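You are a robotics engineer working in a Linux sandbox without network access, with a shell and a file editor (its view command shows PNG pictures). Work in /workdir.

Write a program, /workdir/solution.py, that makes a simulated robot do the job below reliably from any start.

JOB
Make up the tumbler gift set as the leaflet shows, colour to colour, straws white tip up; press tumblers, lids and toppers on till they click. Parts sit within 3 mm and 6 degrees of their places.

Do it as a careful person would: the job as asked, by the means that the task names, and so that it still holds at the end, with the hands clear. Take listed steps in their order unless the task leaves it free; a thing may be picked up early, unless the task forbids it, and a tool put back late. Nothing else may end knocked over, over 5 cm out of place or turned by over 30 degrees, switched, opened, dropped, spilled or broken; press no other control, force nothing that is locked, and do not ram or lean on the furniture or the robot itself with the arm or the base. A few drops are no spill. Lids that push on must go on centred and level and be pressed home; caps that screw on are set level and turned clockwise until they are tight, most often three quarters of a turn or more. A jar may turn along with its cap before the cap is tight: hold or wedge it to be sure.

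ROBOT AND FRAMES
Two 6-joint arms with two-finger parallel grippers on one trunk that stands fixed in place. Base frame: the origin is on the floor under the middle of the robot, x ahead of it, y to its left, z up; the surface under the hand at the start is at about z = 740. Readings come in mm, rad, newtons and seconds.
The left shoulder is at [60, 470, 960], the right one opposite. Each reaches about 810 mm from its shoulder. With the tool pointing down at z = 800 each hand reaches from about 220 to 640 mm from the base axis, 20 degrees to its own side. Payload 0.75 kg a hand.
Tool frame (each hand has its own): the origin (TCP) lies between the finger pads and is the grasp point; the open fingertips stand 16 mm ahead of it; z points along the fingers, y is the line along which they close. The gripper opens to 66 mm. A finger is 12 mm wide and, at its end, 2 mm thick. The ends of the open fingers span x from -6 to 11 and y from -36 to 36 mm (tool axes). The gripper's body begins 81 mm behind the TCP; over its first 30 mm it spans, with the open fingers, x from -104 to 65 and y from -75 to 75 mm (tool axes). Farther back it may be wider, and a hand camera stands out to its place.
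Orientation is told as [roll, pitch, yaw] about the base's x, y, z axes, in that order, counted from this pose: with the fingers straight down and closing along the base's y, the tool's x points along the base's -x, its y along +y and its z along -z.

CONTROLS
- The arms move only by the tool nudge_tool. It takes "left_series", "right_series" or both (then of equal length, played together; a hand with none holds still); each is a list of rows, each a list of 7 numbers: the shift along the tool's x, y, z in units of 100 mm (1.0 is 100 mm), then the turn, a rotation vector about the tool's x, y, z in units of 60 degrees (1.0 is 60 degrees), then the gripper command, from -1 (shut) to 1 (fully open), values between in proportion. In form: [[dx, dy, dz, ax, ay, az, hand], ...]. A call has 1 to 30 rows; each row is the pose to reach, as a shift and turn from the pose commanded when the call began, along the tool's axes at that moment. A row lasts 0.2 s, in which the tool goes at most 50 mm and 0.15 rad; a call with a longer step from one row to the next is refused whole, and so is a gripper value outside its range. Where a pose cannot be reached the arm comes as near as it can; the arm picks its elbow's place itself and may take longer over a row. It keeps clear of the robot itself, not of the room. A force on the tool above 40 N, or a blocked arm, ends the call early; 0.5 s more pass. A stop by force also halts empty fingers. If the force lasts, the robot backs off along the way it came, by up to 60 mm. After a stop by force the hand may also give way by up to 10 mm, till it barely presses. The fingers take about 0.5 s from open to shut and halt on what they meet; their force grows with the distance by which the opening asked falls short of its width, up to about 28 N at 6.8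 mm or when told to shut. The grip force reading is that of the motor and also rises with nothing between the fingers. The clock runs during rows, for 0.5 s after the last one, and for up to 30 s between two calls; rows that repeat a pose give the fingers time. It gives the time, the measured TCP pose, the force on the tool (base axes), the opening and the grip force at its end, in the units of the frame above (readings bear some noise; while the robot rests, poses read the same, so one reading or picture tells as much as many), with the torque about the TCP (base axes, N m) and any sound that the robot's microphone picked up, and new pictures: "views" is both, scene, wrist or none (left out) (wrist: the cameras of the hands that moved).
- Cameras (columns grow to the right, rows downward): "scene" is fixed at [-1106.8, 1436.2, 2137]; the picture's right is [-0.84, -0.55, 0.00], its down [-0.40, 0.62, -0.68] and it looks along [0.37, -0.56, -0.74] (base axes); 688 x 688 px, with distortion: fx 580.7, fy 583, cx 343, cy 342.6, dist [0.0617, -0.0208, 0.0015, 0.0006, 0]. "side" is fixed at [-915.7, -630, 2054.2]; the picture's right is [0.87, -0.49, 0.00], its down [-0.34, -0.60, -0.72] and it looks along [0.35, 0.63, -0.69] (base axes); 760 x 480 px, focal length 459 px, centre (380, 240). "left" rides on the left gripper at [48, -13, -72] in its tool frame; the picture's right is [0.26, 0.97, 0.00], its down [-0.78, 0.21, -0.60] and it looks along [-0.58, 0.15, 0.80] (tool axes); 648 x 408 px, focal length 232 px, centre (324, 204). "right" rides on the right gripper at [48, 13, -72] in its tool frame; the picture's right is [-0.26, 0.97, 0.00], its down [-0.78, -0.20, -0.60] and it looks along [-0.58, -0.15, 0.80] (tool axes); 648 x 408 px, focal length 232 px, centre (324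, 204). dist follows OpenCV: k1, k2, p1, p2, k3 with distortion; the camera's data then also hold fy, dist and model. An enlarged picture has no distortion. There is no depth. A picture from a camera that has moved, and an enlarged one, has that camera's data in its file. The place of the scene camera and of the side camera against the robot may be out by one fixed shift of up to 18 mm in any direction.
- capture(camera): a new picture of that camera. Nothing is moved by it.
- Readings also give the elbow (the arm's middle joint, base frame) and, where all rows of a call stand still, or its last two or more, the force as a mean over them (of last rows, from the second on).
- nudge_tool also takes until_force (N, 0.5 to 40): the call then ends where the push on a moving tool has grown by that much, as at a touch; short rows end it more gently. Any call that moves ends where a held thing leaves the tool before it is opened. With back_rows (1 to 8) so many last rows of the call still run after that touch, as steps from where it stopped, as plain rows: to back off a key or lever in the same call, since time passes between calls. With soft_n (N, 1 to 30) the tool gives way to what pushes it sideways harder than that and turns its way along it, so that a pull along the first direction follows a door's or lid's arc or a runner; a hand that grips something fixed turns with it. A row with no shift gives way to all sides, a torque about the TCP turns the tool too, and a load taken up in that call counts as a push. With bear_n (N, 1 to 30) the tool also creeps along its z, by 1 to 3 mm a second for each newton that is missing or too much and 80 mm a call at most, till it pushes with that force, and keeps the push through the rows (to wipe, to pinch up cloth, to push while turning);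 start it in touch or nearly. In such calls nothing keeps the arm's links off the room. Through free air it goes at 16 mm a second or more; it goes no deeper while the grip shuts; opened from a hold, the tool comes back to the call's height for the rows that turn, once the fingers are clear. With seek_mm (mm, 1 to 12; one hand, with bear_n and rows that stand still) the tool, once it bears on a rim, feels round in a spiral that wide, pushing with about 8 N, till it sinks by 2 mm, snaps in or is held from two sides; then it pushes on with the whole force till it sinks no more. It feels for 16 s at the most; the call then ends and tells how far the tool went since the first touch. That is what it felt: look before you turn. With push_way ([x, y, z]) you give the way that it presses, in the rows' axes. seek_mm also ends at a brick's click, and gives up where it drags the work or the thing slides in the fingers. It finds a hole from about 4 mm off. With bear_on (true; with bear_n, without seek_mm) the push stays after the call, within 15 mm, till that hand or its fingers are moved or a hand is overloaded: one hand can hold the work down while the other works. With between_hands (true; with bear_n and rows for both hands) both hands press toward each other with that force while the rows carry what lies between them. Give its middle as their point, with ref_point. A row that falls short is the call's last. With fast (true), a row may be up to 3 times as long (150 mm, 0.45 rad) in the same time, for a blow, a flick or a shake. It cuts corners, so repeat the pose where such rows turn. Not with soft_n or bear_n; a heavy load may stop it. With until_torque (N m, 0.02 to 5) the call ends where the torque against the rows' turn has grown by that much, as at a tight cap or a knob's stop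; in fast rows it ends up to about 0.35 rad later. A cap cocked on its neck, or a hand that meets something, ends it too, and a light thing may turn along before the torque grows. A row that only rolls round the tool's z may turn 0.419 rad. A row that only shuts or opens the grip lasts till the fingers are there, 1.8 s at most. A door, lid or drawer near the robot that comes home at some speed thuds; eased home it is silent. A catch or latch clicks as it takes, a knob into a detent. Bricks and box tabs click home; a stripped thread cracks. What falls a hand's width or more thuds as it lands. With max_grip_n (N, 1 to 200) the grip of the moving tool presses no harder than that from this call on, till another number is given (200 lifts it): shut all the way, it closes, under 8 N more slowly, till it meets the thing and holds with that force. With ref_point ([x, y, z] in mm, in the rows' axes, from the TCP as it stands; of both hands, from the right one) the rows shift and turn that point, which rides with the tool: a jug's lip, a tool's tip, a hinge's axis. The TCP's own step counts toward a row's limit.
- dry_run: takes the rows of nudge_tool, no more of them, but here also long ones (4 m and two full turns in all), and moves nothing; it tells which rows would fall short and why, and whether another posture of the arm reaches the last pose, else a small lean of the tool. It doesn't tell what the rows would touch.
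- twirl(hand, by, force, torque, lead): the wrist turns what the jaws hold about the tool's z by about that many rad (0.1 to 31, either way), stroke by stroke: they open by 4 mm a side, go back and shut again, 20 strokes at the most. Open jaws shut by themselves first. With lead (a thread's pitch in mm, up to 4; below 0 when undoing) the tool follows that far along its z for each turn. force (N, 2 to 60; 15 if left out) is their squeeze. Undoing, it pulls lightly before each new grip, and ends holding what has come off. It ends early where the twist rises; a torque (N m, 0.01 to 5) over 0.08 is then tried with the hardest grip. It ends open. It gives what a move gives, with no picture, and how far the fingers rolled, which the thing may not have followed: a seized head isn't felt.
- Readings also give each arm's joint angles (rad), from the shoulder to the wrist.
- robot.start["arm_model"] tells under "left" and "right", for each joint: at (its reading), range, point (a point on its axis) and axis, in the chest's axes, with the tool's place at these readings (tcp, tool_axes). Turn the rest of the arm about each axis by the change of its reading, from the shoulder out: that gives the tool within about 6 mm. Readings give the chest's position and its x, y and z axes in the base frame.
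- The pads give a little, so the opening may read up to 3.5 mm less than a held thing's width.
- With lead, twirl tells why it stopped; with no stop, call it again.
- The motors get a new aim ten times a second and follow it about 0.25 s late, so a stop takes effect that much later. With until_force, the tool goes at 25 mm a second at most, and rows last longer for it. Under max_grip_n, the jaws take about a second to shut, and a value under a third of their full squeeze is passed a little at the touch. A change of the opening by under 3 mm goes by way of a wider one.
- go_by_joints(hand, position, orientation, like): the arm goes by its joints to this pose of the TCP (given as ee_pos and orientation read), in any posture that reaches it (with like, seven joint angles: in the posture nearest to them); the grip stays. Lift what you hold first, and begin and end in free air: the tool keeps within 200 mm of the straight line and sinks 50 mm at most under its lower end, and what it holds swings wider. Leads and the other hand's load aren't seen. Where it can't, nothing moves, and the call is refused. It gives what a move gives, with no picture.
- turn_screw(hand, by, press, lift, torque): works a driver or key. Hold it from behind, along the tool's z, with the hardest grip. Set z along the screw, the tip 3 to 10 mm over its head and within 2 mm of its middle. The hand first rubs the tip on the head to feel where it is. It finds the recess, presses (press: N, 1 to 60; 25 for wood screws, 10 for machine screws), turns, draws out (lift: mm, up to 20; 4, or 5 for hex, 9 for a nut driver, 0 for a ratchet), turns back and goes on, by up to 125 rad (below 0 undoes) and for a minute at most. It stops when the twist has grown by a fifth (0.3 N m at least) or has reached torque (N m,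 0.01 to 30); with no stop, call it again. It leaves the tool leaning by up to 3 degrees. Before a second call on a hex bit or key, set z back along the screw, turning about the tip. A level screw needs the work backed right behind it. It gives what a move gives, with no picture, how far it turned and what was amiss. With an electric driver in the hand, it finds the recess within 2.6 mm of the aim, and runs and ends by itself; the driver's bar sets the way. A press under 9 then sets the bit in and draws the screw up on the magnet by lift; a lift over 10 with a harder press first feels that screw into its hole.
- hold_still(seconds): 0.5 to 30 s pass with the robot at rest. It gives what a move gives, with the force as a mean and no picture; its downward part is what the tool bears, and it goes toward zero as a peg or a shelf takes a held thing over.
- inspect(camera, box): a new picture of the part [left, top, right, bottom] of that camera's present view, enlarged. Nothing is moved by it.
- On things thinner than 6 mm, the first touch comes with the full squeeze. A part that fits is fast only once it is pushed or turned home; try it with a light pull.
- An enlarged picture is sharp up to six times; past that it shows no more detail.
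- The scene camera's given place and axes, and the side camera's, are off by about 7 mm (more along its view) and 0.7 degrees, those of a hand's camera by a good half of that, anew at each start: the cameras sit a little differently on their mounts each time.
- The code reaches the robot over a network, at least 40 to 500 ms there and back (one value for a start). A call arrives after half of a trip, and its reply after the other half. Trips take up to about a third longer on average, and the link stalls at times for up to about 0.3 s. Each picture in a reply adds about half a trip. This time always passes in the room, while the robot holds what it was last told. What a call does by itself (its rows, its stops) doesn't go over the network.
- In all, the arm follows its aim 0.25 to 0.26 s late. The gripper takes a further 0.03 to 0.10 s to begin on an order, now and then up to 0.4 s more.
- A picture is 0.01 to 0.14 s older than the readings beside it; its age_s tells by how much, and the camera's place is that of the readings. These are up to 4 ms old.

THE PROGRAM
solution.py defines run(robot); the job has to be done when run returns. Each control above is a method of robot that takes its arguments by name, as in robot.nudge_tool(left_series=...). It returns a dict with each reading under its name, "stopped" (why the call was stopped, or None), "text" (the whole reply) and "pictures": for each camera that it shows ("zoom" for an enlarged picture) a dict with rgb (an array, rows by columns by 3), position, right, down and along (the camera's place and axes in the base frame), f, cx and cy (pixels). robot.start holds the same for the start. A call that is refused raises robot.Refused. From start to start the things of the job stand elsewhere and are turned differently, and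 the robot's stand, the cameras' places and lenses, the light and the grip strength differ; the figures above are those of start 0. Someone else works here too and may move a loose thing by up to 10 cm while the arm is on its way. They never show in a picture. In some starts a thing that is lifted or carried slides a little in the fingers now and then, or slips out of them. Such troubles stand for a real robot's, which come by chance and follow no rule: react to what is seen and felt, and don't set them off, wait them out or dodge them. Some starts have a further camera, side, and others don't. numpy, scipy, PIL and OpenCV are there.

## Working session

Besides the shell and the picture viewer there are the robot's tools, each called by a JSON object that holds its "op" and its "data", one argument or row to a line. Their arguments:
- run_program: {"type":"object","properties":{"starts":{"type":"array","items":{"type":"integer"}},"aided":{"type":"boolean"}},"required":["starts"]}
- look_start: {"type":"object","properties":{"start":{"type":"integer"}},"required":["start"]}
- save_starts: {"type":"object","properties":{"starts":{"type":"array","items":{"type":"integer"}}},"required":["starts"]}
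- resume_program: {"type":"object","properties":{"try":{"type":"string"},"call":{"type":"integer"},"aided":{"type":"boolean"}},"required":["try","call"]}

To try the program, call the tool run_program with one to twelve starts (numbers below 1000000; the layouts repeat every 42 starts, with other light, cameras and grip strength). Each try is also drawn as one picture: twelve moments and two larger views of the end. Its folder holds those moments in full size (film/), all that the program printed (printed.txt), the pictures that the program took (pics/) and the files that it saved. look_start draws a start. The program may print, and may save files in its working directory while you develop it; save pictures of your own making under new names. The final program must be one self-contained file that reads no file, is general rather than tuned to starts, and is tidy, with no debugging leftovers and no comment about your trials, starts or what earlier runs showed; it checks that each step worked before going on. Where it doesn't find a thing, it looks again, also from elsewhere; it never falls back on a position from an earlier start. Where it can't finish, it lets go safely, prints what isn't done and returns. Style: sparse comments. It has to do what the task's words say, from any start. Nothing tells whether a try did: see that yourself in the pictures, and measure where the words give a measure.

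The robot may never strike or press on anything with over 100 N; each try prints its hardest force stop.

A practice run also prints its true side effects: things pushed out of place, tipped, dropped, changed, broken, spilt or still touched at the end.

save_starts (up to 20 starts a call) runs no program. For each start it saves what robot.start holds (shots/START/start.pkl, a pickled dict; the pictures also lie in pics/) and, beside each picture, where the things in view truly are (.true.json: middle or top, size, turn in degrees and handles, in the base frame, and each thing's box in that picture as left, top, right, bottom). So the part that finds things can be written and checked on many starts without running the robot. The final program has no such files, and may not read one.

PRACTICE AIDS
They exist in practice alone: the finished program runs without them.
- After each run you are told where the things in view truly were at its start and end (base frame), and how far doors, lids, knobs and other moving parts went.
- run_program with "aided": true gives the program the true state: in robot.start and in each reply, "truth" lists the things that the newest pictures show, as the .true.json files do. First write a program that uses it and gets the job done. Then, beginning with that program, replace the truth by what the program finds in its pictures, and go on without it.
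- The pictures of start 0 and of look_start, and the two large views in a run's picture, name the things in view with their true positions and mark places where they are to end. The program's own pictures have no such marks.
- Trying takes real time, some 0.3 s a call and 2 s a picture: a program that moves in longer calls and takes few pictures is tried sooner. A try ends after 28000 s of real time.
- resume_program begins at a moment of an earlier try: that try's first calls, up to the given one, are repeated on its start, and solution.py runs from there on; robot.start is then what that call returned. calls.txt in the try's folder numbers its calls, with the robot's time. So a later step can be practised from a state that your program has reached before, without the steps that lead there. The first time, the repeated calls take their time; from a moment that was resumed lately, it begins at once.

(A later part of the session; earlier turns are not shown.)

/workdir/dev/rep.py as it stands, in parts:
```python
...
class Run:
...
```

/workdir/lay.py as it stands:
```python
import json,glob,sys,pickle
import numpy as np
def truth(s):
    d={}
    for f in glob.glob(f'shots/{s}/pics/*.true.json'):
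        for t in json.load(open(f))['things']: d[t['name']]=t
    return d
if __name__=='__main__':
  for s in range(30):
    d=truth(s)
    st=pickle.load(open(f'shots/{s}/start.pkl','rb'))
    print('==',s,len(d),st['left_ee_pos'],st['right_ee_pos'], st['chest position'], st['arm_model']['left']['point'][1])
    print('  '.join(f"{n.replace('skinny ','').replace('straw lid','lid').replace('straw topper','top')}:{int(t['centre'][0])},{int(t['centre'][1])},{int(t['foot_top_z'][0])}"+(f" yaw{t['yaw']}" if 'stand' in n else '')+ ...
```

View /workdir/start0/pics/000_scene.png

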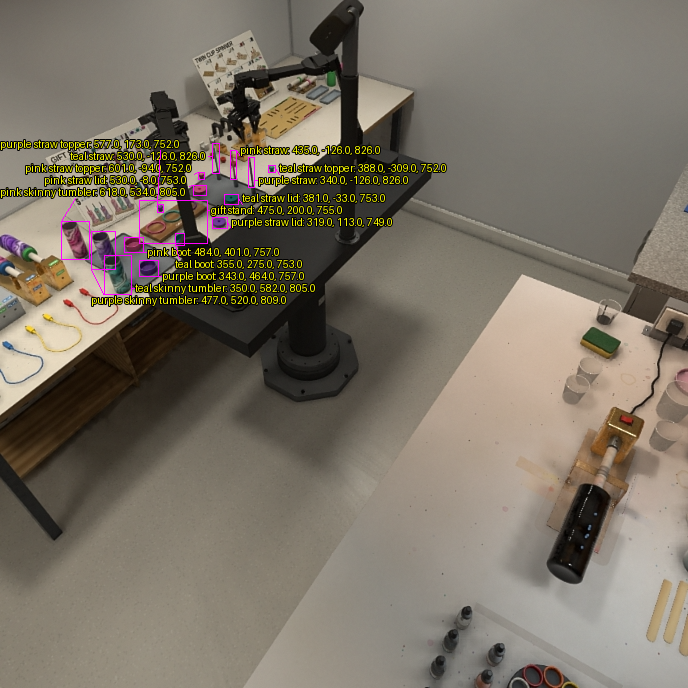

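```bash
cd /workdir; python3 lay.py | cut -c1-620; cat runs/007_start4/notes.txt | head -150
```

```text
== 0 16 [354.7, 221.4, 1069.8] [329.6, -125.2, 1008.1] [-0.1, 0.2, 960.2] [60.0, 470.0, 0.0]
pink boot:484,401,744  purple boot:343,464,744  teal boot:355,275,740  pink lid:530,-8,744  purple lid:319,113,740  teal lid:381,-33,744  gift stand:475,200,740 yaw-90.0  pink straw:435,-126,744  purple straw:340,-126,744  teal straw:530,-126,744  pink top:601,-94,740  purple top:577,173,740  teal top:388,-309,740  pink tumbler:618,534,740  purple tumbler:477,520,744  teal tumbler:350,582,740
== 1 16 [436.8, 237.3, 979.7] [285.1, -42.1, 1042.3] [0.1, -0.3, 960.3] [60.0, 470.0, 0.0]
pink boot:441,460,744  purple boot:620,534,740  teal boot:537,393,744  pink lid:459,-183,740  purple lid:318,152,740  teal lid:343,62,739 TILT6  gift stand:527,191,740 yaw85.0  pink straw:462,-125,744  purple straw:367,-124,744  teal straw:557,-125,744  pink top:388,-19,744  purple top:473,8,744  teal top:407,-89,744  pink tumbler:330,495,744  purple tumbler:419,594,740  teal tumbler:332,274,740
== 2 16 [345.1, 70.8, 958.2] [342.8, -312.1, 1053.8] [-0.0, -0.1, 960.2] [60.0, 470.0, 0.0]
pink boot:686,314,740  purple boot:289,89,740  teal boot:373,266,744  pink lid:298,-13,740  purple lid:340,-154,744  teal lid:333,-385,740  gift stand:450,51,740 yaw-89.0  pink straw:385,-276,744  purple straw:290,-276,744  teal straw:480,-276,744  pink top:447,-227,744  purple top:506,-211,744  teal top:452,-370,740  pink tumbler:357,361,744  purple tumbler:454,248,744  teal tumbler:309,457,740
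== 3 16 [336.3, 108.0, 1018.9] [316.8, -156.8, 1066.9] [-0.0, -0.1, 960.2] [60.0, 470.0, 0.0]
pink boot:447,339,744  purple boot:349,72,740  teal boot:530,314,744  pink lid:522,-153,744  purple lid:346,174,740  teal lid:408,-102,744  gift stand:463,118,740 yaw85.0  pink straw:435,-226,744  purple straw:340,-226,744  teal straw:530,-226,744  pink top:314,-10,740  purple top:642,-167,740  teal top:465,-289,740  pink tumbler:340,498,740  purple tumbler:708,429,740  teal tumbler:358,385,744
== 4 16 [349.8, 42.1, 957.8] [341.8, -240.4, 1072.3] [0.0, 0.1, 960.1] [60.0, 470.0, 0.0]
pink boot:455,411,740  purple boot:483,198,744  teal boot:565,292,744  pink lid:577,-22,740  purple lid:461,-475,740  teal lid:555,-197,744  gift stand:475,0,740 yaw-90.0  pink straw:447,-319,744  purple straw:353,-325,744  teal straw:542,-313,744  pink top:321,-96,740  purple top:389,-327,744  teal top:379,-176,744  pink tumbler:372,394,740  purple tumbler:353,56,740  teal tumbler:386,262,744
== 5 16 [324.5, 140.8, 1022.6] [263.9, -118.9, 1065.7] [-0.2, -0.2, 960.1] [60.0, 470.0, 0.0]
pink boot:648,538,740  purple boot:348,152,740  teal boot:584,225,740  pink lid:336,-226,740  purple lid:465,-73,744  teal lid:411,10,744 TILT1  gift stand:475,200,740 yaw-90.0  pink straw:435,-126,744  purple straw:340,-126,744  teal straw:530,-126,744  pink top:318,74,740  purple top:495,-240,740  teal top:386,-132,744  pink tumbler:357,419,744  purple tumbler:433,613,740  teal tumbler:312,320,740
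== 6 16 [350.7, 35.5, 1003.9] [352.0, -327.1, 1032.6] [0.1, -0.1, 960.2] [60.0, 470.0, 0.0]
pink boot:474,208,744  purple boot:384,191,744  teal boot:410,42,740  pink lid:537,-279,744 TILT1  purple lid:422,-249,744  teal lid:463,-439,740  gift stand:531,-44,740 yaw-88.0  pink straw:415,-367,744  purple straw:320,-362,744  teal straw:510,-372,744  pink top:373,-27,740  purple top:340,-124,740  teal top:375,-321,744  pink tumbler:703,322,740  purple tumbler:464,353,740  teal tumbler:316,46,740
== 7 16 [348.2, 58.3, 1005.2] [416.6, -292.6, 1053.9] [-0.1, -0.0, 960.1] [60.0, 470.0, 0.0]
pink boot:422,209,744  purple boot:354,82,740  teal boot:517,209,744  pink lid:432,-411,740  purple lid:337,-489,740  teal lid:302,-26,740  gift stand:502,-2,740 yaw-78.0  pink straw:433,-320,744  purple straw:338,-322,744  teal straw:528,-318,744  pink top:351,-118,740  purple top:368,-294,744  teal top:697,-329,740  pink tumbler:314,273,744  purple tumbler:450,316,744  teal tumbler:330,408,740
== 8 16 [372.6, 189.1, 1002.1] [313.1, -164.5, 1087.8] [-0.1, 0.1, 959.9] [60.0, 470.0, 0.0]
pink boot:357,154,740  purple boot:362,496,740  teal boot:413,345,744  pink lid:351,45,740  purple lid:428,-167,744  teal lid:475,-367,740  gift stand:483,95,740 yaw-92.0  pink straw:435,-226,744  purple straw:340,-226,744  teal straw:530,-226,744  pink top:630,-281,740  purple top:581,48,740  teal top:373,-40,740  pink tumbler:590,224,740  purple tumbler:516,415,744  teal tumbler:325,324,744
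== 9 16 [399.2, 243.5, 1027.9] [336.5, -103.4, 997.3] [-0.1, -0.0, 959.8] [60.0, 470.0, 0.0]
pink boot:694,593,740  purple boot:335,464,744  teal boot:528,344,740  pink lid:312,279,740  purple lid:411,56,744 TILT1  teal lid:310,131,740  gift stand:425,250,740 yaw-90.0  pink straw:385,-76,744  purple straw:290,-76,744  teal straw:480,-76,744  pink top:340,-193,740  purple top:444,-91,744  teal top:424,-32,744  pink tumbler:427,483,744  purple tumbler:577,638,740  teal tumbler:391,646,740
== 10 16 [358.9, 671.8, 949.1] [310.7, -168.6, 1073.1] [-0.1, 0.0, 960.1] [60.0, 470.0, 0.0]
pink boot:700,347,740  purple boot:342,343,744  teal boot:308,129,740  pink lid:660,-216,740  purple lid:391,-381,740  teal lid:463,-153,744  gift stand:512,97,740 yaw107.0  pink straw:435,-226,744  purple straw:340,-226,744  teal straw:530,-226,744  pink top:476,-358,740  purple top:293,-27,740  teal top:537,-177,744  pink tumbler:486,499,740  purple tumbler:518,343,744  teal tumbler:391,508,740
== 11 16 [351.0, 35.4, 1008.8] [393.7, -284.5, 1000.2] [-0.1, -0.0, 960.0] [60.0, 470.0, 0.0]
pink boot:585,119,740  purple boot:325,234,744  teal boot:467,202,744  pink lid:691,-281,740  purple lid:312,-89,740  teal lid:406,-505,740  gift stand:470,-10,740 yaw-88.0  pink straw:435,-326,744  purple straw:340,-326,744  teal straw:530,-326,744  pink top:582,-58,740  purple top:489,-297,744  teal top:620,-299,740  pink tumbler:456,310,744  purple tumbler:351,397,740  teal tumbler:681,392,740
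== 12 16 [412.7, 316.7, 1033.5] [281.6, -62.8, 1064.3] [0.1, -0.2, 959.9] [60.0, 470.0, 0.0]
pink boot:441,414,744  purple boot:305,237,740  teal boot:678,426,740  pink lid:306,-291,740  purple lid:431,-278,740  teal lid:327,-74,744  gift stand:514,144,740 yaw-110.0  pink straw:435,-176,744  purple straw:340,-176,744  teal straw:530,-176,744  pink top:346,132,740  purple top:301,57,740  teal top:390,-139,744  pink tumbler:530,456,744  purple tumbler:506,551,740  teal tumbler:399,552,740
== 13 16 [348.5, 55.3, 958.5] [360.8, -209.1, 1025.9] [-0.0, 0.1, 959.9] [60.0, 470.0, 0.0]
pink boot:352,324,744  purple boot:638,418,740  teal boot:512,312,744  pink lid:495,-144,744  purple lid:549,-279,739 TILT6  teal lid:328,-36,740  gift stand:523,99,740 yaw-112.0  pink straw:435,-226,744  purple straw:340,-226,744  teal straw:530,-226,744  pink top:715,-266,740  purple top:469,-300,740  teal top:345,-297,740  pink tumbler:322,508,740  purple tumbler:422,509,740  teal tumbler:360,161,740
== 14 16 [372.1, 189.7, 1007.5] [326.0, -135.4, 1001.4] [0.0, 0.0, 959.9] [60.0, 470.0, 0.0]
pink boot:430,448,744  purple boot:318,274,740  teal boot:582,264,740  pink lid:591,66,740  purple lid:310,93,740  teal lid:632,-67,740  gift stand:475,200,740 yaw-90.0  pink straw:435,-126,744  purple straw:340,-126,744  teal straw:530,-126,744  pink top:574,-196,740  purple top:433,-197,740  teal top:382,165,740  pink tumbler:477,588,740  purple tumbler:358,595,740  teal tumbler:542,441,744
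== 15 16 [348.0, 54.4, 957.6] [408.4, -309.0, 1016.4] [-0.0, -0.1, 960.0] [60.0, 470.0, 0.0]
pink boot:447,353,744  purple boot:340,314,744  teal boot:349,100,740  pink lid:327,-314,740  purple lid:700,-248,740  teal lid:310,1,740  gift stand:484,116,740 yaw-90.0  pink straw:435,-226,744  purple straw:340,-226,744  teal straw:530,-226,744  pink top:480,-317,740  purple top:590,28,740  teal top:412,-329,740  pink tumbler:336,496,740  purple tumbler:312,221,740  teal tumbler:347,395,744
== 16 16 [351.1, 227.6, 1077.3] [278.7, -74.5, 1051.7] [0.0, 0.0, 960.0] [60.0, 470.0, 0.0]
pink boot:307,579,740  purple boot:351,360,744  teal boot:411,102,740  pink lid:564,102,740  purple lid:464,-300,740  teal lid:340,-8,744  gift stand:425,219,740 yaw-175.0  pink straw:435,-126,744  purple straw:340,-126,744  teal straw:530,-126,744  pink top:532,22,744  purple top:388,-293,740  teal top:293,93,740  pink tumbler:558,416,744  purple tumbler:471,398,744  teal tumbler:362,456,744
== 17 16 [328.6, 131.0, 1022.1] [367.6, -197.7, 1009.6] [0.1, 0.1, 959.8] [60.0, 470.0, 0.0]
pink boot:422,355,744  purple boot:334,391,744  teal boot:522,355,744  pink lid:368,-311,740  purple lid:419,-159,744  teal lid:516,-96,744  gift stand:529,104,740 yaw-88.0  pink straw:439,-219,744  purple straw:344,-223,744  teal straw:533,-214,744  pink top:307,80,740  purple top:369,-397,740  teal top:380,-10,740  pink tumbler:584,488,740  purple tumbler:407,517,740  teal tumbler:327,210,740
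== 18 16 [312.6, 167.5, 1069.8] [337.5, -101.6, 1000.9] [0.0, -0.0, 960.0] [60.0, 470.0, 0.0]
pink boot:660,440,740  purple boot:333,368,744  teal boot:424,403,744  pink lid:471,-82,744  purple lid:377,-107,744  teal lid:342,-285,740  gift stand:385,157,740 yaw82.0  pink straw:390,-172,744  purple straw:295,-176,744  teal straw:485,-169,744  pink top:529,-250,740  purple top:517,137,740  teal top:491,92,740  pink tumbler:526,231,740  purple tumbler:605,529,740  teal tumbler:336,556,740
== 19 16 [281.6, 68.3, 1087.8] [261.6, -122.7, 1078.5] [-0.0, 0.2, 960.0] [60.0, 470.0, 0.0]
pink boot:378,52,740  purple boot:323,344,744  teal boot:446,359,744  pink lid:287,109,740  purple lid:376,-310,740  teal lid:504,-95,744  gift stand:497,110,740 yaw-87.0  pink straw:432,-212,744  purple straw:338,-210,744  teal straw:527,-215,744  pink top:631,-214,740  purple top:449,-296,740  teal top:321,-114,744  pink tumbler:515,494,740  purple tumbler:375,234,740  teal tumbler:321,502,740
== 20 16 [285.5, 46.1, 1047.1] [392.1, -302.4, 998.4] [0.1, 0.1, 959.9] [60.0, 470.0, 0.0]
pink boot:493,233,744  purple boot:317,246,744  teal boot:697,350,740  pink lid:537,-174,744 TILT1  purple lid:446,-162,744  teal lid:300,-198,744 TILT1  gift stand:475,58,740 yaw168.0  pink straw:440,-294,744  purple straw:347,-313,744  teal straw:533,-274,744  pink top:473,-278,744  purple top:383,-242,744  teal top:463,-226,744  pink tumbler:432,339,744  purple tumbler:612,438,740  teal tumbler:332,325,744
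== 21 16 [285.8, 46.7, 1052.8] [363.5, -289.8, 1024.7] [-0.2, -0.0, 960.1] [60.0, 470.0, 0.0]
pink boot:331,-35,740  purple boot:363,98,740  teal boot:436,410,740  pink lid:575,-96,740  purple lid:435,-208,744  teal lid:692,-380,740  gift stand:475,0,740 yaw-90.0  pink straw:435,-326,744  purple straw:340,-326,744  teal straw:530,-326,744  pink top:525,-211,744  purple top:354,-452,740  teal top:377,-258,744  pink tumbler:577,125,740  purple tumbler:328,226,744  teal tumbler:321,409,740
== 22 16 [442.8, 278.9, 989.5] [339.4, -91.4, 979.6] [-0.1, -0.1, 959.9] [60.0, 470.0, 0.0]
pink boot:349,235,740  purple boot:383,416,744  teal boot:580,206,740  pink lid:286,147,740  purple lid:516,-64,744  teal lid:379,-224,740  gift stand:475,200,740 yaw-90.0  pink straw:435,-126,744  purple straw:340,-126,744  teal straw:530,-126,744  pink top:494,-222,740  purple top:336,71,740  teal top:393,-82,744  pink tumbler:542,612,740  purple tumbler:518,402,744  teal tumbler:583,296,740
== 23 16 [334.6, 113.8, 1043.4] [374.9, -182.7, 993.2] [-0.3, 0.1, 960.1] [60.0, 470.0, 0.0]
pink boot:500,555,740  purple boot:402,355,744  teal boot:543,362,744  pink lid:635,252,740  purple lid:516,-61,744  teal lid:403,161,740  gift stand:527,134,740 yaw-91.0  pink straw:501,-176,744  purple straw:406,-174,744  teal straw:596,-179,744  pink top:350,-263,740  purple top:498,-316,740  teal top:437,-82,744  pink tumbler:694,496,740  purple tumbler:410,261,740  teal tumbler:481,457,744
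== 24 16 [327.5, 133.0, 1022.9] [383.1, -226.8, 980.5] [0.1, -0.0, 960.0] [60.0, 470.0, 0.0]
pink boot:351,211,740  purple boot:294,106,740  teal boot:452,393,744  pink lid:465,-145,744  purple lid:313,-16,740  teal lid:377,-118,744  gift stand:481,107,740 yaw-91.0  pink straw:435,-226,744  purple straw:340,-226,744  teal straw:530,-226,744  pink top:676,-264,740  purple top:381,-265,740 TILT5  teal top:586,-57,739 TILT6  pink tumbler:588,198,740  purple tumbler:608,432,740  teal tumbler:441,505,740
== 25 16 [278.1, 78.9, 1047.2] [394.5, -206.6, 1009.5] [-0.1, 0.1, 960.0] [60.0, 470.0, 0.0]
pink boot:493,148,740  purple boot:762,379,740  teal boot:364,160,740  pink lid:589,-201,744  purple lid:498,-222,744  teal lid:525,-408,740  gift stand:508,14,740 yaw0.0  pink straw:485,-276,744  purple straw:390,-276,744  teal straw:580,-276,744  pink top:334,-6,740  purple top:610,-280,744  teal top:445,-74,740  pink tumbler:545,341,744  purple tumbler:502,446,740  teal tumbler:447,360,744
== 26 16 [337.5, 104.8, 1008.3] [408.2, -272.7, 1037.3] [-0.0, -0.0, 959.8] [60.0, 470.0, 0.0]
pink boot:444,399,740  purple boot:421,200,744  teal boot:549,389,740  pink lid:497,-378,738 TILT7  purple lid:479,-486,740  teal lid:317,-14,740  gift stand:484,16,740 yaw-92.0  pink straw:435,-326,744  purple straw:340,-326,744  teal straw:530,-326,744  pink top:377,-110,740  purple top:576,-8,740  teal top:641,-352,740  pink tumbler:306,90,740  purple tumbler:709,306,740  teal tumbler:521,236,744
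== 27 16 [389.3, 148.5, 959.2] [309.1, -172.1, 1063.5] [0.2, 0.1, 960.2] [60.0, 470.0, 0.0]
pink boot:326,201,744  purple boot:320,57,740  teal boot:512,207,744  pink lid:339,-204,744  purple lid:338,-432,740  teal lid:461,-405,740  gift stand:475,0,740 yaw-90.0  pink straw:435,-326,744  purple straw:340,-326,744  teal straw:530,-326,744  pink top:580,-108,740  purple top:575,-17,740  teal top:325,-108,740  pink tumbler:579,44,740  purple tumbler:475,398,740  teal tumbler:362,375,740
== 28 16 [276.1, 88.0, 1058.0] [347.8, -232.5, 1084.8] [-0.1, 0.1, 959.8] [60.0, 470.0, 0.0]
pink boot:344,394,744  purple boot:442,382,744  teal boot:530,314,744  pink lid:520,-148,744  purple lid:597,-269,739 TILT7  teal lid:476,-364,740  gift stand:436,100,740 yaw111.0  pink straw:442,-221,744  purple straw:347,-222,744  teal straw:537,-220,744  pink top:478,-277,740  purple top:400,-409,740  teal top:271,-27,740  pink tumbler:291,501,740  purple tumbler:544,407,744  teal tumbler:563,492,740
== 29 16 [351.8, 26.1, 1005.9] [359.5, -356.9, 1053.0] [-0.0, -0.1, 960.0] [60.0, 470.0, 0.0]
pink boot:378,186,744  purple boot:333,90,740  teal boot:534,194,744  pink lid:521,-192,744 TILT1  purple lid:418,-201,744  teal lid:288,-71,740  gift stand:566,-5,740 yaw90.0  pink straw:435,-326,744  purple straw:340,-326,744  teal straw:530,-326,744  pink top:656,-323,740  purple top:346,-459,740  teal top:309,-224,744  pink tumbler:428,408,740  purple tumbler:338,282,744  teal tumbler:510,391,740
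[2]   travel right h0 spare 38 ends [60. 60.]
[3]   travel left h0 spare 38 ends [60. 60.]
[5]    TEXT None ['taken']
[5]   look f232 stand 182 0.98 1
[5]   travel left h0 spare 38 ends [60. 60.]
[7]    TEXT None ['taken']
[7]   look f232 stand 180 0.95 2
[7]   travel left h0 spare 36 ends [60. 58.]
[9]    TEXT None ['taken']
[9]   look f232 stand 17 1.00 1
[9]   travel left h0 spare 29 ends [59.3 50.9]
[11]    TEXT None ['taken']
[11]   look f232 stand 0 0.00 0 !!
[11]   travel left h0 spare 29 ends [51.2 60. ]
[13]    TEXT None ['taken']
[13]   look f232 stand 41 0.95 1
[13]   travel left h0 spare 38 ends [60. 60.]
[15]    TEXT None ['taken']
[15]   look f232 stand 123 0.96 1
[15]   travel left h0 spare 38 ends [60. 60.]
[16]   travel right h0 spare 38 ends [60. 60.]
[18]    TEXT None ['taken']
[18]   look f232 stand 182 0.99 1
[18]   travel right h0 spare 38 ends [60. 60.]
[20]    TEXT None ['taken']
[20]   look f232 stand 180 1.00 3
[20]   travel right h0 spare 35 ends [60.  57.4]
[22]    TEXT None ['taken']
[22]   look f232 stand 0 0.00 0 !!
[22]   travel right h0 spare 29 ends [59.2 50.9]
[24]    TEXT None ['taken']
[24]   look f232 stand 0 0.00 0 !!
[24]   travel right h0 spare 28 ends [50.1 60. ]
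[26]    TEXT None ['taken']
[26]   look f232 stand 42 0.90 0
[26]   travel right h0 spare 38 ends [60. 60.]
[28]    TEXT None ['taken']
[28]   look f232 stand 132 0.92 1
[28] teal boot: left cost 4.6 tilt 30 yaw 20
[28]   travel right h0 spare 38 ends [60. 60.]
[29]   travel left h0 spare 6 ends [60.  28.2]
[31]    TEXT None ['2.11 times; it has an f, cx and cy of its own']
[31]   look f489 teal boot 110 1.00 2
[32]   servo [ 0.2  0.5 -1. ]
[34]    TEXT None ['1.79 times; it has an f, cx and cy of its own']
[34]   look f415 teal boot 97 0.99 0
[34]   servo [-0.4 -0.  -0.4]
[35]   gap 58.9 ('F', [0.7, -0.7, 0.2], 33.2)
[37]    TEXT None ['taken']
[37]   look f232 teal boot 69 1.00 0
[37]   travel left h855 spare 4 ends [27.2 26. ]
[39]    TEXT None ['1.78 times; it has an f, cx and cy of its own']
[39]   look f413 teal boot 72 0.97 0 | stand 98 0.90 3
[41]    TEXT None ['1.84 times; it has an f, cx and cy of its own']
[41]   look f426 teal boot 69 0.99 0 | stand 87 0.91 0
[42]   servo [ 0.5 -0.1 -0.8]
[43]    TEXT None ['taken']
[43]   above est off [ 0.5 -0.1 10.2] lean [ 0.1 -0.1]  ('F', [4.6, -4.5, -2.6], 32.5) 58.9 TRUE [481.0, 0.0, 785.0] z[772.0, 799.0] tilt 1 base [475.0, 0.0, 755.0] z[740.0, 770.0] t0
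[45]    TEXT None ['taken']
[45]   down est off [-0.3  0.2  0.8] lean [ 0.1 -0. ]  ('F', [-7.8, 8.0, -0.4], 31.9) 58.6 TRUE [481.0, 1.0, 776.0] z[762.0, 789.0] tilt 0 base [475.0, 0.0, 755.0] z[740.0, 770.0] t0
[48]    TEXT None ['taken']
[48]   look f232 teal boot 46 1.00 0 | stand 131 0.93 0
[49]    TEXT None ['taken']
[49]   left est off [-0.1 -0.  -0.4] lean [-0.1  0. ]  ('F', [7.2, -6.6, -1.4], 0.0) 65.9 TRUE [481.0, 1.0, 775.0] z[762.0, 788.0] tilt 0 base [475.0, 0.0, 755.0] z[740.0, 770.0] t0
[49] purple boot: left cost 5.5 tilt 30 yaw 60
[49]   travel left h867 spare 5 ends [25.3 26.9]
[52]    TEXT None ['2.07 times; it has an f, cx and cy of its own']
[52]   look f480 purple boot 110 1.00 2
[53]   servo [0.2 0.8 1.3]
[55]    TEXT None ['1.77 times; it has an f, cx and cy of its own']
[55]   look f409 purple boot 97 0.94 1
[55]   servo [-0.3  0.6 -0.8]
[56]   gap 57.3 ('F', [1.1, -1.5, 0.0], 32.9)
[58]    TEXT None ['taken']
[58]   look f232 purple boot 67 0.88 0
[58]   travel left h878 spare 3 ends [20.5 26. ]
[60]    TEXT None ['1.85 times; it has an f, cx and cy of its own']
[60]   look f429 purple boot 79 1.00 0 | stand 108 0.86 1
[62]    TEXT None ['1.83 times; it has an f, cx and cy of its own']
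[62]   look f423 purple boot 71 0.99 0 | stand 110 0.90 11
[63]   servo [0.7 1.3 1.2]
[64]   servo [ 1.4  0.5 -1.4]
[65]   servo [-0.6 -0.3  1.9]
[66]   servo [-1.7 -0.8  0.2]
[68]    TEXT None ['taken']
[68]   above est off [ 1.8  0.3 11.1] lean [-0.3  0.1]  ('F', [1.9, -2.1, -1.1], 33.1) 57.3 TRUE [482.0, -85.0, 786.0] z[772.0, 799.0] tilt 1 base [475.0, 0.0, 755.0] z[740.0, 770.0] t0
[70]    TEXT None ['taken']
[70]   down est off [ 1.5 -1.   1.6] lean [-0.5  0.3]  ('F', [1.2, -1.8, -0.4], 32.4) 57.3 TRUE [480.0, -85.0, 775.0] z[762.0, 789.0] tilt 1 base [475.0, 0.0, 755.0] z[740.0, 770.0] t0
[73]    TEXT None ['taken']
[73]   look f232 purple boot 50 0.92 2 | stand 64 0.97 26
[74]    TEXT None ['taken']
[74]   left est off [-0.2  0.1 -0.5] lean [0.1 0.2]  ('F', [-0.5, 0.8, -1.9], 0.0) 66.0 TRUE [480.0, -85.0, 775.0] z[762.0, 788.0] tilt 0 base [475.0, 0.0, 755.0] z[740.0, 770.0] t0
[74] teal tumbler: left cost 0.6 tilt 20 yaw -60
[74]   travel left h0 spare 6 ends [21.6 28.5]
[76]    TEXT None ['2.29 times; it has an f, cx and cy of its own']
[76]   look f531 teal tumbler 245 0.58 1
[77]   servo [-0.5 -0.8  0.3]
[79]    TEXT None ['1.83 times; it has an f, cx and cy of its own']
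[79]   look f424 teal tumbler 203 0.57 2
[79]   servo [ 0.5 -0.2  1.5]
[80]   gap 52.9 ('F', [0.5, -1.3, -0.2], 32.9)
[82]    TEXT None ['taken']
[82]   look f232 teal tumbler 181 0.79 1
[82]   travel left h0 spare 1 ends [25.9 25.8]
[84]    TEXT None ['1.46 times; it has an f, cx and cy of its own']
[84]   look f339 teal tumbler 165 0.84 1 | teal boot 0 0.00 0 !!
[86]    TEXT None ['1.48 times; it has an f, cx and cy of its own']
[86]   look f342 teal tumbler 161 0.79 0 | teal boot 2 0.00 0 !!
[87]   servo [ 0.5  0.3 -0.6]
[88]    TEXT None ['taken']
[88]   above est off [ 0.8  0.4 25.4] lean [-0.2 -0. ]  ('F', [3.2, -3.5, -1.4], 32.2) 52.9 TRUE [482.0, 1.0, 856.0] z[790.0, 921.0] tilt 0 base [481.0, 1.0, 775.0] z[762.0, 788.0] t0
[89]    TEXT None ['heard: snap']
[90]    TEXT None ['taken']
[90]   down est off [ 1.2 -1.6  1.1] lean [-0.2  0.3]  ('F', [13.1, -13.8, 1.9], 33.0) 52.9 TRUE [482.0, 0.0, 831.0] z[766.0, 896.0] tilt 0 base [482.0, 0.0, 775.0] z[762.0, 788.0] t0
[91]   pushed [-0.   2.7  5.1 -2.8 11.2 -1.5] ('F', [8.5, -9.5, 16.9], 33.0)
[93]    TEXT None ['taken']
[93]   pressed est off [-0.6  2.2 -2.2] lean [ 0.1 -0.3]  ('F', [1.9, -1.3, -2.5], 32.7) 52.9 TRUE [482.0, 0.0, 832.0] z[767.0, 898.0] tilt 1 base [482.0, 0.0, 776.0] z[762.0, 790.0] t1
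[96]    TEXT None ['taken']
[96]   look f232 teal tumbler 195 0.61 2 | teal boot 1 0.00 0 !!
[97]    TEXT None ['taken']
[97]   left est off [ 0.3 -0.9  0.7] lean [-0.2  0.5]  ('F', [11.7, -12.5, 2.2], 0.1) 64.9 TRUE [482.0, 0.0, 831.0] z[766.0, 896.0] tilt 0 base [482.0, 0.0, 775.0] z[762.0, 788.0] t0
[97] purple tumbler: right cost 0.2 tilt 10 yaw 60
[97]   travel left h0 spare 5 ends [20.8 60. ]
[98]   travel right h0 spare 7 ends [60.  29.1]
[100]    TEXT None ['2.49 times; it has an f, cx and cy of its own']
[100]   look f576 purple tumbler 254 0.68 3
[101]   servo [-0.1 -0.8 -3.1]
[103]    TEXT None ['1.85 times; it has an f, cx and cy of its own']
[103]   look f428 purple tumbler 231 0.65 3
[103]   servo [0.6 1.1 2.7]
[104]   servo [ 1.  -1.5  0.4]
[106]   gap 52.2 ('F', [4.8, 11.2, -0.2], 33.3)
[108]    TEXT None ['taken']
[108]   look f232 purple tumbler 185 0.74 0
[108]   travel right h1067 spare 4 ends [20.7 25.8]
[110]    TEXT None ['1.58 times; it has an f, cx and cy of its own']
[110]   look f366 purple tumbler 164 0.67 7 | purple boot 0 0.00 0 !!
[112]    TEXT None ['1.64 times; it has an f, cx and cy of its own']
[112]   look f381 purple tumbler 160 0.62 0 | purple boot 0 0.00 0 !!
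[113]   servo [-0.  -0.6  1.1]
[114]    TEXT None ['taken']
[114]   above est off [ 0.3 -0.7 27.1] lean [-0.2  0.1]  ('F', [-3.4, -4.2, -2.4], 32.7) 52.2 TRUE [483.0, -86.0, 854.0] z[789.0, 920.0] tilt 1 base [480.0, -85.0, 775.0] z[762.0, 788.0] t0
[116]    TEXT None ['taken']
[116]   down est off [12.8 10.1 24.4] lean [-2.6 -2.3]  ('F', [1.0, 1.5, 11.7], 32.7) 52.2 TRUE [490.0, -80.0, 852.0] z[787.0, 918.0] tilt 1 base [483.0, -84.0, 780.0] z[760.0, 800.0] t12
[117]    TEXT None ['heard: snap']
[117]   pushed [ 2.9 29.1 12.3 -1.6 28.9 -1.2] ('F', [2.8, 0.1, 13.8], 33.8)
[119]    TEXT None ['taken']
[119]   pressed est off [5.3 5.  7.4] lean [-1.1 -1. ]  ('F', [3.1, 3.0, -5.9], 33.2) 52.0 TRUE [485.0, -83.0, 836.0] z[770.0, 903.0] tilt 3 base [482.0, -84.0, 780.0] z[766.0, 795.0] t3
[122]    TEXT None ['taken']
[122]   look f232 purple tumbler 171 0.32 1 !! | purple boot 0 0.00 0 !!
```

```bash
cd /workdir/dev; python3 -c "
from rep import *
r=Run('007'); print(sorted(r.looks))"; K=1.0 C=3 python3 rep.py 007 raw 6 8 10 12 14 16 19 21 23 25 27 >/dev/null 2>&1; ls -la ../pics/m.png
```

```text
[5, 7, 9, 11, 13, 15, 18, 20, 22, 24, 26, 28, 31, 34, 37, 39, 41, 48, 52, 55, 58, 60, 62, 73, 76, 79, 82, 84, 86, 96, 100, 103, 108, 110, 112, 122, 125, 128, 131, 133, 135, 149, 152, 155, 159, 161, 163, 173, 176, 179, 182, 184, 186, 193, 196, 199, 202, 204, 206, 214, 217, 220, 224, 226, 228]
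-rw-r--r-- 1 agent agent 4374233 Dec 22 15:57 ../pics/m.png
```

```bash
cd /workdir/dev; K=1.0 C=3 python3 rep.py 007 raw 5 7 9 11 13 15 18 20 22 24 26 28 | tail -3; sed -n 150,330p ../runs/007_start4/notes.txt
```

```text
24 [('stand', Fit(seen=0, share=0.0, surprise=0.0))]
26 [('stand', Fit(seen=43, share=np.float64(0.9069767441860465), surprise=np.float64(0.35569874825436915)))]
28 [('stand', Fit(seen=132, share=np.float64(0.9166666666666666), surprise=np.float64(0.663027156060473)))]
[122]   look f232 purple tumbler 171 0.32 1 !! | purple boot 0 0.00 0 !!
[123]    TEXT None ['taken']
[123]   left est off [ 0.1  0.1 -0. ] lean [0. 0.]  ('F', [0.9, 2.2, -0.9], 0.1) 65.1 TRUE [481.0, -86.0, 831.0] z[766.0, 896.0] tilt 0 base [481.0, -86.0, 775.0] z[762.0, 788.0] t0
[123] teal lid: right cost 3.0 tilt 30 yaw 10
[123]   travel right h936 spare 2 ends [38.3 22.1]
[125]    TEXT None ['2.02 times; it has an f, cx and cy of its own']
[125]   look f468 teal lid 88 0.99 1
[126]   servo [-0.9  2.1  0.2]
[128]    TEXT None ['1.75 times; it has an f, cx and cy of its own']
[128]   look f406 teal lid 80 0.91 1
[128]   servo [-0.1  0.5 -0.5]
[129]   gap 51.8 ('F', [3.1, 1.6, -0.8], 32.9)
[131]    TEXT None ['taken']
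[131]   look f232 teal lid 55 0.95 0
[131]   travel right h949 spare 1 ends [21.9 25.5]
[133]    TEXT None ['1.84 times; it has an f, cx and cy of its own']
[133]   look f425 teal lid 62 0.95 0 | teal tumbler 153 0.41 4 !!
[135]    TEXT None ['1.78 times; it has an f, cx and cy of its own']
[135]   look f413 teal lid 61 0.93 0 | teal tumbler 141 0.35 4 !!
[136]   servo [-0.5 -1.6 -0.5]
[137]   servo [0.6 0.9 0.2]
[138]   servo [-0.5 -0.6 -3.2]
[139]   servo [ 0.  -1.4 -2.1]
[141]    TEXT None ['taken']
[141]   above est off [-0.   1.7 11.9] lean [ 0.1 -0.4]  ('F', [3.6, 5.7, 0.0], 32.4) 51.8 TRUE [482.0, 2.0, 909.0] z[900.0, 919.0] tilt 1 base [482.0, 0.0, 831.0] z[766.0, 896.0] t0
[143]    TEXT None ['taken']
[143]   down est off [0.5 0.2 1.2] lean [-0.2 -0.3]  ('F', [-2.9, -3.7, -0.5], 32.6) 51.8 TRUE [483.0, 0.0, 899.0] z[889.0, 908.0] tilt 1 base [482.0, 0.0, 831.0] z[766.0, 896.0] t0
[144]   pushed [  2.7  -1.2  -1.7 -14.1  25.7   4.6] ('F', [3.7, 4.6, 18.3], 33.7)
[146]    TEXT None ['taken']
[146]   pressed est off [-0.7 -0.9  1.5] lean [-0.   0.1]  ('F', [-1.4, -1.7, 0.2], 33.6) 51.8 TRUE [482.0, 0.0, 899.0] z[889.0, 909.0] tilt 2 base [482.0, -1.0, 831.0] z[766.0, 896.0] t0
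[149]    TEXT None ['taken']
[149]   look f232 teal lid 58 0.90 1 | teal tumbler 45 0.58 1
[150]    TEXT None ['taken']
[150]   left est off [-0.  -0.2  0.2] lean [-0.2  0.1]  ('F', [3.3, 3.8, 0.3], 0.0) 66.1 TRUE [482.0, -1.0, 899.0] z[890.0, 908.0] tilt 0 base [482.0, -1.0, 831.0] z[766.0, 896.0] t0
[150] purple lid: right cost 0.6 tilt 10 yaw 50
[150]   travel right h957 spare 4 ends [24.1 29.2]
[152]    TEXT None ['2.23 times; it has an f, cx and cy of its own']
[152]   look f516 purple lid 88 0.89 2
[153]   servo [-1.2 -0.9  0. ]
[155]    TEXT None ['1.78 times; it has an f, cx and cy of its own']
[155]   look f412 purple lid 88 0.88 1
[155]   servo [ 1.2 -1.1  0.7]
[156]   servo [ 0.3 -0.1 -0.2]
[157]   gap 52.9 ('F', [2.2, -1.3, -0.1], 33.4)
[159]    TEXT None ['taken']
[159]   look f232 purple lid 59 0.98 0
[159]   travel right h970 spare 4 ends [23.2 25.7]
[161]    TEXT None ['1.92 times; it has an f, cx and cy of its own']
[161]   look f444 purple lid 68 0.94 0 | purple tumbler 132 0.67 9
[163]    TEXT None ['1.84 times; it has an f, cx and cy of its own']
[163]   look f426 purple lid 66 0.94 0 | purple tumbler 111 0.57 7
[164]   servo [-0.1  0.2 -1.1]
[165]    TEXT None ['taken']
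[165]   above est off [-0.1  0.2  9.4] lean [0.  0.1]  ('F', [3.0, 3.3, -1.6], 32.9) 52.9 TRUE [479.0, -86.0, 907.0] z[897.0, 916.0] tilt 1 base [481.0, -86.0, 831.0] z[766.0, 896.0] t0
[166]    TEXT None ['heard: snap']
[167]    TEXT None ['taken']
[167]   down est off [ 1.6 -0.1  0.4] lean [-0.2 -0.2]  ('F', [4.0, 3.0, 0.4], 32.5) 52.9 TRUE [480.0, -86.0, 897.0] z[888.0, 907.0] tilt 0 base [480.0, -86.0, 831.0] z[766.0, 896.0] t0
[168]   pushed [ 0.5 -1.8  3.7  1.4 10.  -1.8] ('F', [4.7, 4.7, 19.9], 32.9)
[170]    TEXT None ['taken']
[170]   pressed est off [-0.3 -1.5  0.6] lean [0.1 0. ]  ('F', [-7.2, -5.6, -3.5], 32.5) 52.9 TRUE [479.0, -88.0, 898.0] z[888.0, 907.0] tilt 1 base [479.0, -87.0, 832.0] z[766.0, 897.0] t1
[173]    TEXT None ['taken']
[173]   look f232 purple lid 54 0.98 1 | purple tumbler 21 0.95 1
[174]    TEXT None ['taken']
[174]   left est off [ 0.5  0.1 -0.1] lean [-0.1  0.1]  ('F', [1.3, 0.9, 0.2], 0.0) 66.1 TRUE [480.0, -86.0, 897.0] z[888.0, 906.0] tilt 0 base [480.0, -86.0, 831.0] z[766.0, 896.0] t0
[174] teal straw: right cost 3.6 tilt -50 yaw 100
[174]   travel right h971 spare 3 ends [26.4 29.1]
[176]    TEXT None ['2.77 times; it has an f, cx and cy of its own']
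[176]   look f642 teal straw 112 0.71 1
[177]   servo [-0.6 -0.9 -0.1]
[179]    TEXT None ['2.01 times; it has an f, cx and cy of its own']
[179]   look f465 teal straw 114 0.86 2
[179]   servo [ 0.9 -0.3  1.5]
[180]   gap 6.5 ('F', [-4.0, -2.1, 0.0], 32.9)
[182]    TEXT None ['taken']
[182]   look f232 teal straw 1 0.00 0 !!
[182]   travel right h1100 spare 4 ends [18.4 25.8]
[184]    TEXT None ['4.16 times; it has an f, cx and cy of its own']
[184]   look f965 teal straw 5 0.00 0 !! | teal lid 7 1.00 0 !!
[186]    TEXT None ['4.10 times; it has an f, cx and cy of its own']
[186]   look f950 teal straw 4 0.00 0 !! | teal lid 8 1.00 0
[187]   servo [ 0.1 -0.1 -0.3]
[188]    TEXT None ['taken']
[188]   above est off [ -0.1  -0.1 138.7] lean [ 0.1 -0. ]  ('F', [-0.8, -1.6, -1.5], 33.1) 6.5 TRUE [482.0, -1.0, 992.0] z[910.0, 1075.0] tilt 0 base [482.0, -1.0, 899.0] z[890.0, 908.0] t0
[190]    TEXT None ['taken']
[190]   down est off [2.5 2.6 7. ] lean [-0.6 -0.4]  ('F', [1.8, 2.8, 2.6], 33.2) 6.5 TRUE [484.0, -1.0, 861.0] z[778.0, 943.0] tilt 0 base [483.0, -1.0, 898.0] z[889.0, 908.0] t0
[193]    TEXT None ['taken']
[193]   look f232 teal straw 28 0.57 1 | teal lid 18 1.00 1
[194]    TEXT None ['taken']
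[194]   left est off [ 0.  -0.1  0.4] lean [0.3 0.1]  ('F', [-2.2, -4.2, -2.7], 0.1) 19.6 TRUE [483.0, -1.0, 861.0] z[778.0, 943.0] tilt 0 base [482.0, -1.0, 899.0] z[890.0, 908.0] t0
[194] purple straw: right cost 2.3 tilt 20 yaw 30
[194]   travel right h0 spare 7 ends [29.3 28.7]
[196]    TEXT None ['2.33 times; it has an f, cx and cy of its own']
[196]   look f540 purple straw 99 0.80 0
[197]   servo [-0.8  0.4 -0.4]
[199]    TEXT None ['1.89 times; it has an f, cx and cy of its own']
[199]   look f438 purple straw 96 0.84 1
[199]   servo [-0.7 -1.1  0.1]
[200]   gap 6.9 ('F', [-0.3, 0.0, -0.7], 33.0)
[202]    TEXT None ['taken']
[202]   look f232 purple straw 56 0.89 0
[202]   travel right h1008 spare 4 ends [18.6 25.9]
[204]    TEXT None ['3.16 times; it has an f, cx and cy of its own']
[204]   look f732 purple straw 35 0.97 0 | purple lid 47 1.00 1
[206]    TEXT None ['3.10 times; it has an f, cx and cy of its own']
[206]   look f718 purple straw 28 1.00 0 | purple lid 59 1.00 1
[207]   servo [ 1.4  1.2 -1.1]
[208]   servo [0.4 0.4 1.1]
[209]    TEXT None ['taken']
[209]   above est off [  1.1   0.5 140.1] lean [-0.3 -0. ]  ('F', [8.8, 9.2, 4.7], 33.4) 6.9 TRUE [480.0, -87.0, 995.0] z[913.0, 1078.0] tilt 1 base [480.0, -86.0, 897.0] z[888.0, 906.0] t0
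[211]    TEXT None ['taken']
[211]   down est off [3.  3.  5.3] lean [-0.5 -0.6]  ('F', [0.0, 0.1, 1.1], 32.9) 6.9 TRUE [481.0, -87.0, 861.0] z[778.0, 943.0] tilt 0 base [480.0, -86.0, 897.0] z[888.0, 906.0] t0
[214]    TEXT None ['taken']
[214]   look f232 purple straw 30 0.67 0 | purple lid 45 0.91 0
[215]    TEXT None ['taken']
[215]   left est off [ 0.  -0.4  0.3] lean [ 0.  -0.1]  ('F', [3.9, 4.3, 1.5], 0.0) 19.6 TRUE [481.0, -87.0, 861.0] z[778.0, 943.0] tilt 0 base [480.0, -86.0, 897.0] z[888.0, 906.0] t0
[215] teal topper: right cost 2.5 tilt 30 yaw 100
[215]   travel right h916 spare -0 ends [29.1 28.3]
[217]    TEXT None ['2.06 times; it has an f, cx and cy of its own']
[217]   look f478 teal topper 100 0.47 7
[218]   servo [ 0.3 -0.5  0.1]
[220]    TEXT None ['1.75 times; it has an f, cx and cy of its own']
[220]   look f405 teal topper 97 0.61 6
[220]   servo [1.4 2.9 0.3]
[221]   servo [0.3 0.  0.7]
[222]   gap 20.4 ('F', [3.7, 3.1, -0.1], 33.1)
[224]    TEXT None ['taken']
[224]   look f232 teal topper 37 1.00 5
[224]   travel right h1006 spare 4 ends [29.9 26. ]
[226]    TEXT None ['1.84 times; it has an f, cx and cy of its own']
[226]   look f426 teal topper 67 0.87 0 | teal straw 46 0.72 1
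[228]    TEXT None ['1.79 times; it has an f, cx and cy of its own']
[228]   look f414 teal topper 66 0.79 0 | teal straw 48 0.65 1
[229]   servo [2.4 1.4 7.9]
[230]   servo [1.  1.4 7.5]
[231]   servo [1.5 1.6 6.8]
[232]   servo [1.  1.7 6.9]
[234]    TEXT None ['taken']
[234]   above est off [ 1.   1.7 19.4] lean [-0.5 -0.8]  ('F', [4.3, 3.7, 7.0], 33.0) 20.2 TRUE [486.0, 2.0, 954.0] z[939.0, 968.0] tilt 10 base [481.0, -2.0, 860.0] z[778.0, 943.0] t2
[235]    TEXT stopped in row 5 (right hand): the held thing left the tool; the commanded pose is now the measured one ['heard: thud', 'stopped in row 5 (right hand): the held thing left the tool; the commanded pose is now the measured one']
[235] Traceback (most recent call last):
  File "solution.py", line 1241, in run
    if kind=='boot' or job.base_of(job.parts[kind,colour]).seated: job.install(job.parts[kind,colour])
                                                                   ~~~~~~~~~~~^^^^^^^^^^^^^^^^^^^^^^^^
  File "solution.py", line 1167, in install
    self.insert(grasp, thing)
    ~~~~~~~~~~~^^^^^^^^^^^^^^
  File "solution.py", line 1142, in insert
    self.line(arm, [goal(-min(6, handling.entry))[0], point], axes, step=5 if handling.entry < 50 else 12, free=False)
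    ~~~~~~~~~^^^^^^^^^^^^^^^^^^^^^^^^^^^^^^^^^^^^^^^^^^^^^^^^^^^^^^^^^^^^^^^^^^^^^^^^^^^^^^^^^^^^^^^^^^^^^^^^^^^^^^^^^
  File "solution.py", line 942, in line
    self.driver.follow(arm, np.vstack(path), free)
    ~~~~~~~~~~~~~~~~~~^^^^^^^^^^^^^^^^^^^^^^^^^^^^
  File "solution.py", line 748, in follow
    self.play(arm, np.vstack([commands, commands[-1], arm.aim_for(path[-1], 0)]))
    ~~~~~~~~~^^^^^^^^^^^^^^^^^^^^^^^^^^^^^^^^^^^^^^^^^^^^^^^^^^^^^^^^^^^^^^^^^^^^
  File "solution.py", line 740, in play
    raise Mishap(f'the {arm.name} arm was stopped: {reply["stopped"] or "out of reach"}')
<run_path>.Mishap: the right arm was stopped: stopped in row 5 (right hand): the held thing left the tool; the commanded pose is now the measured one
```

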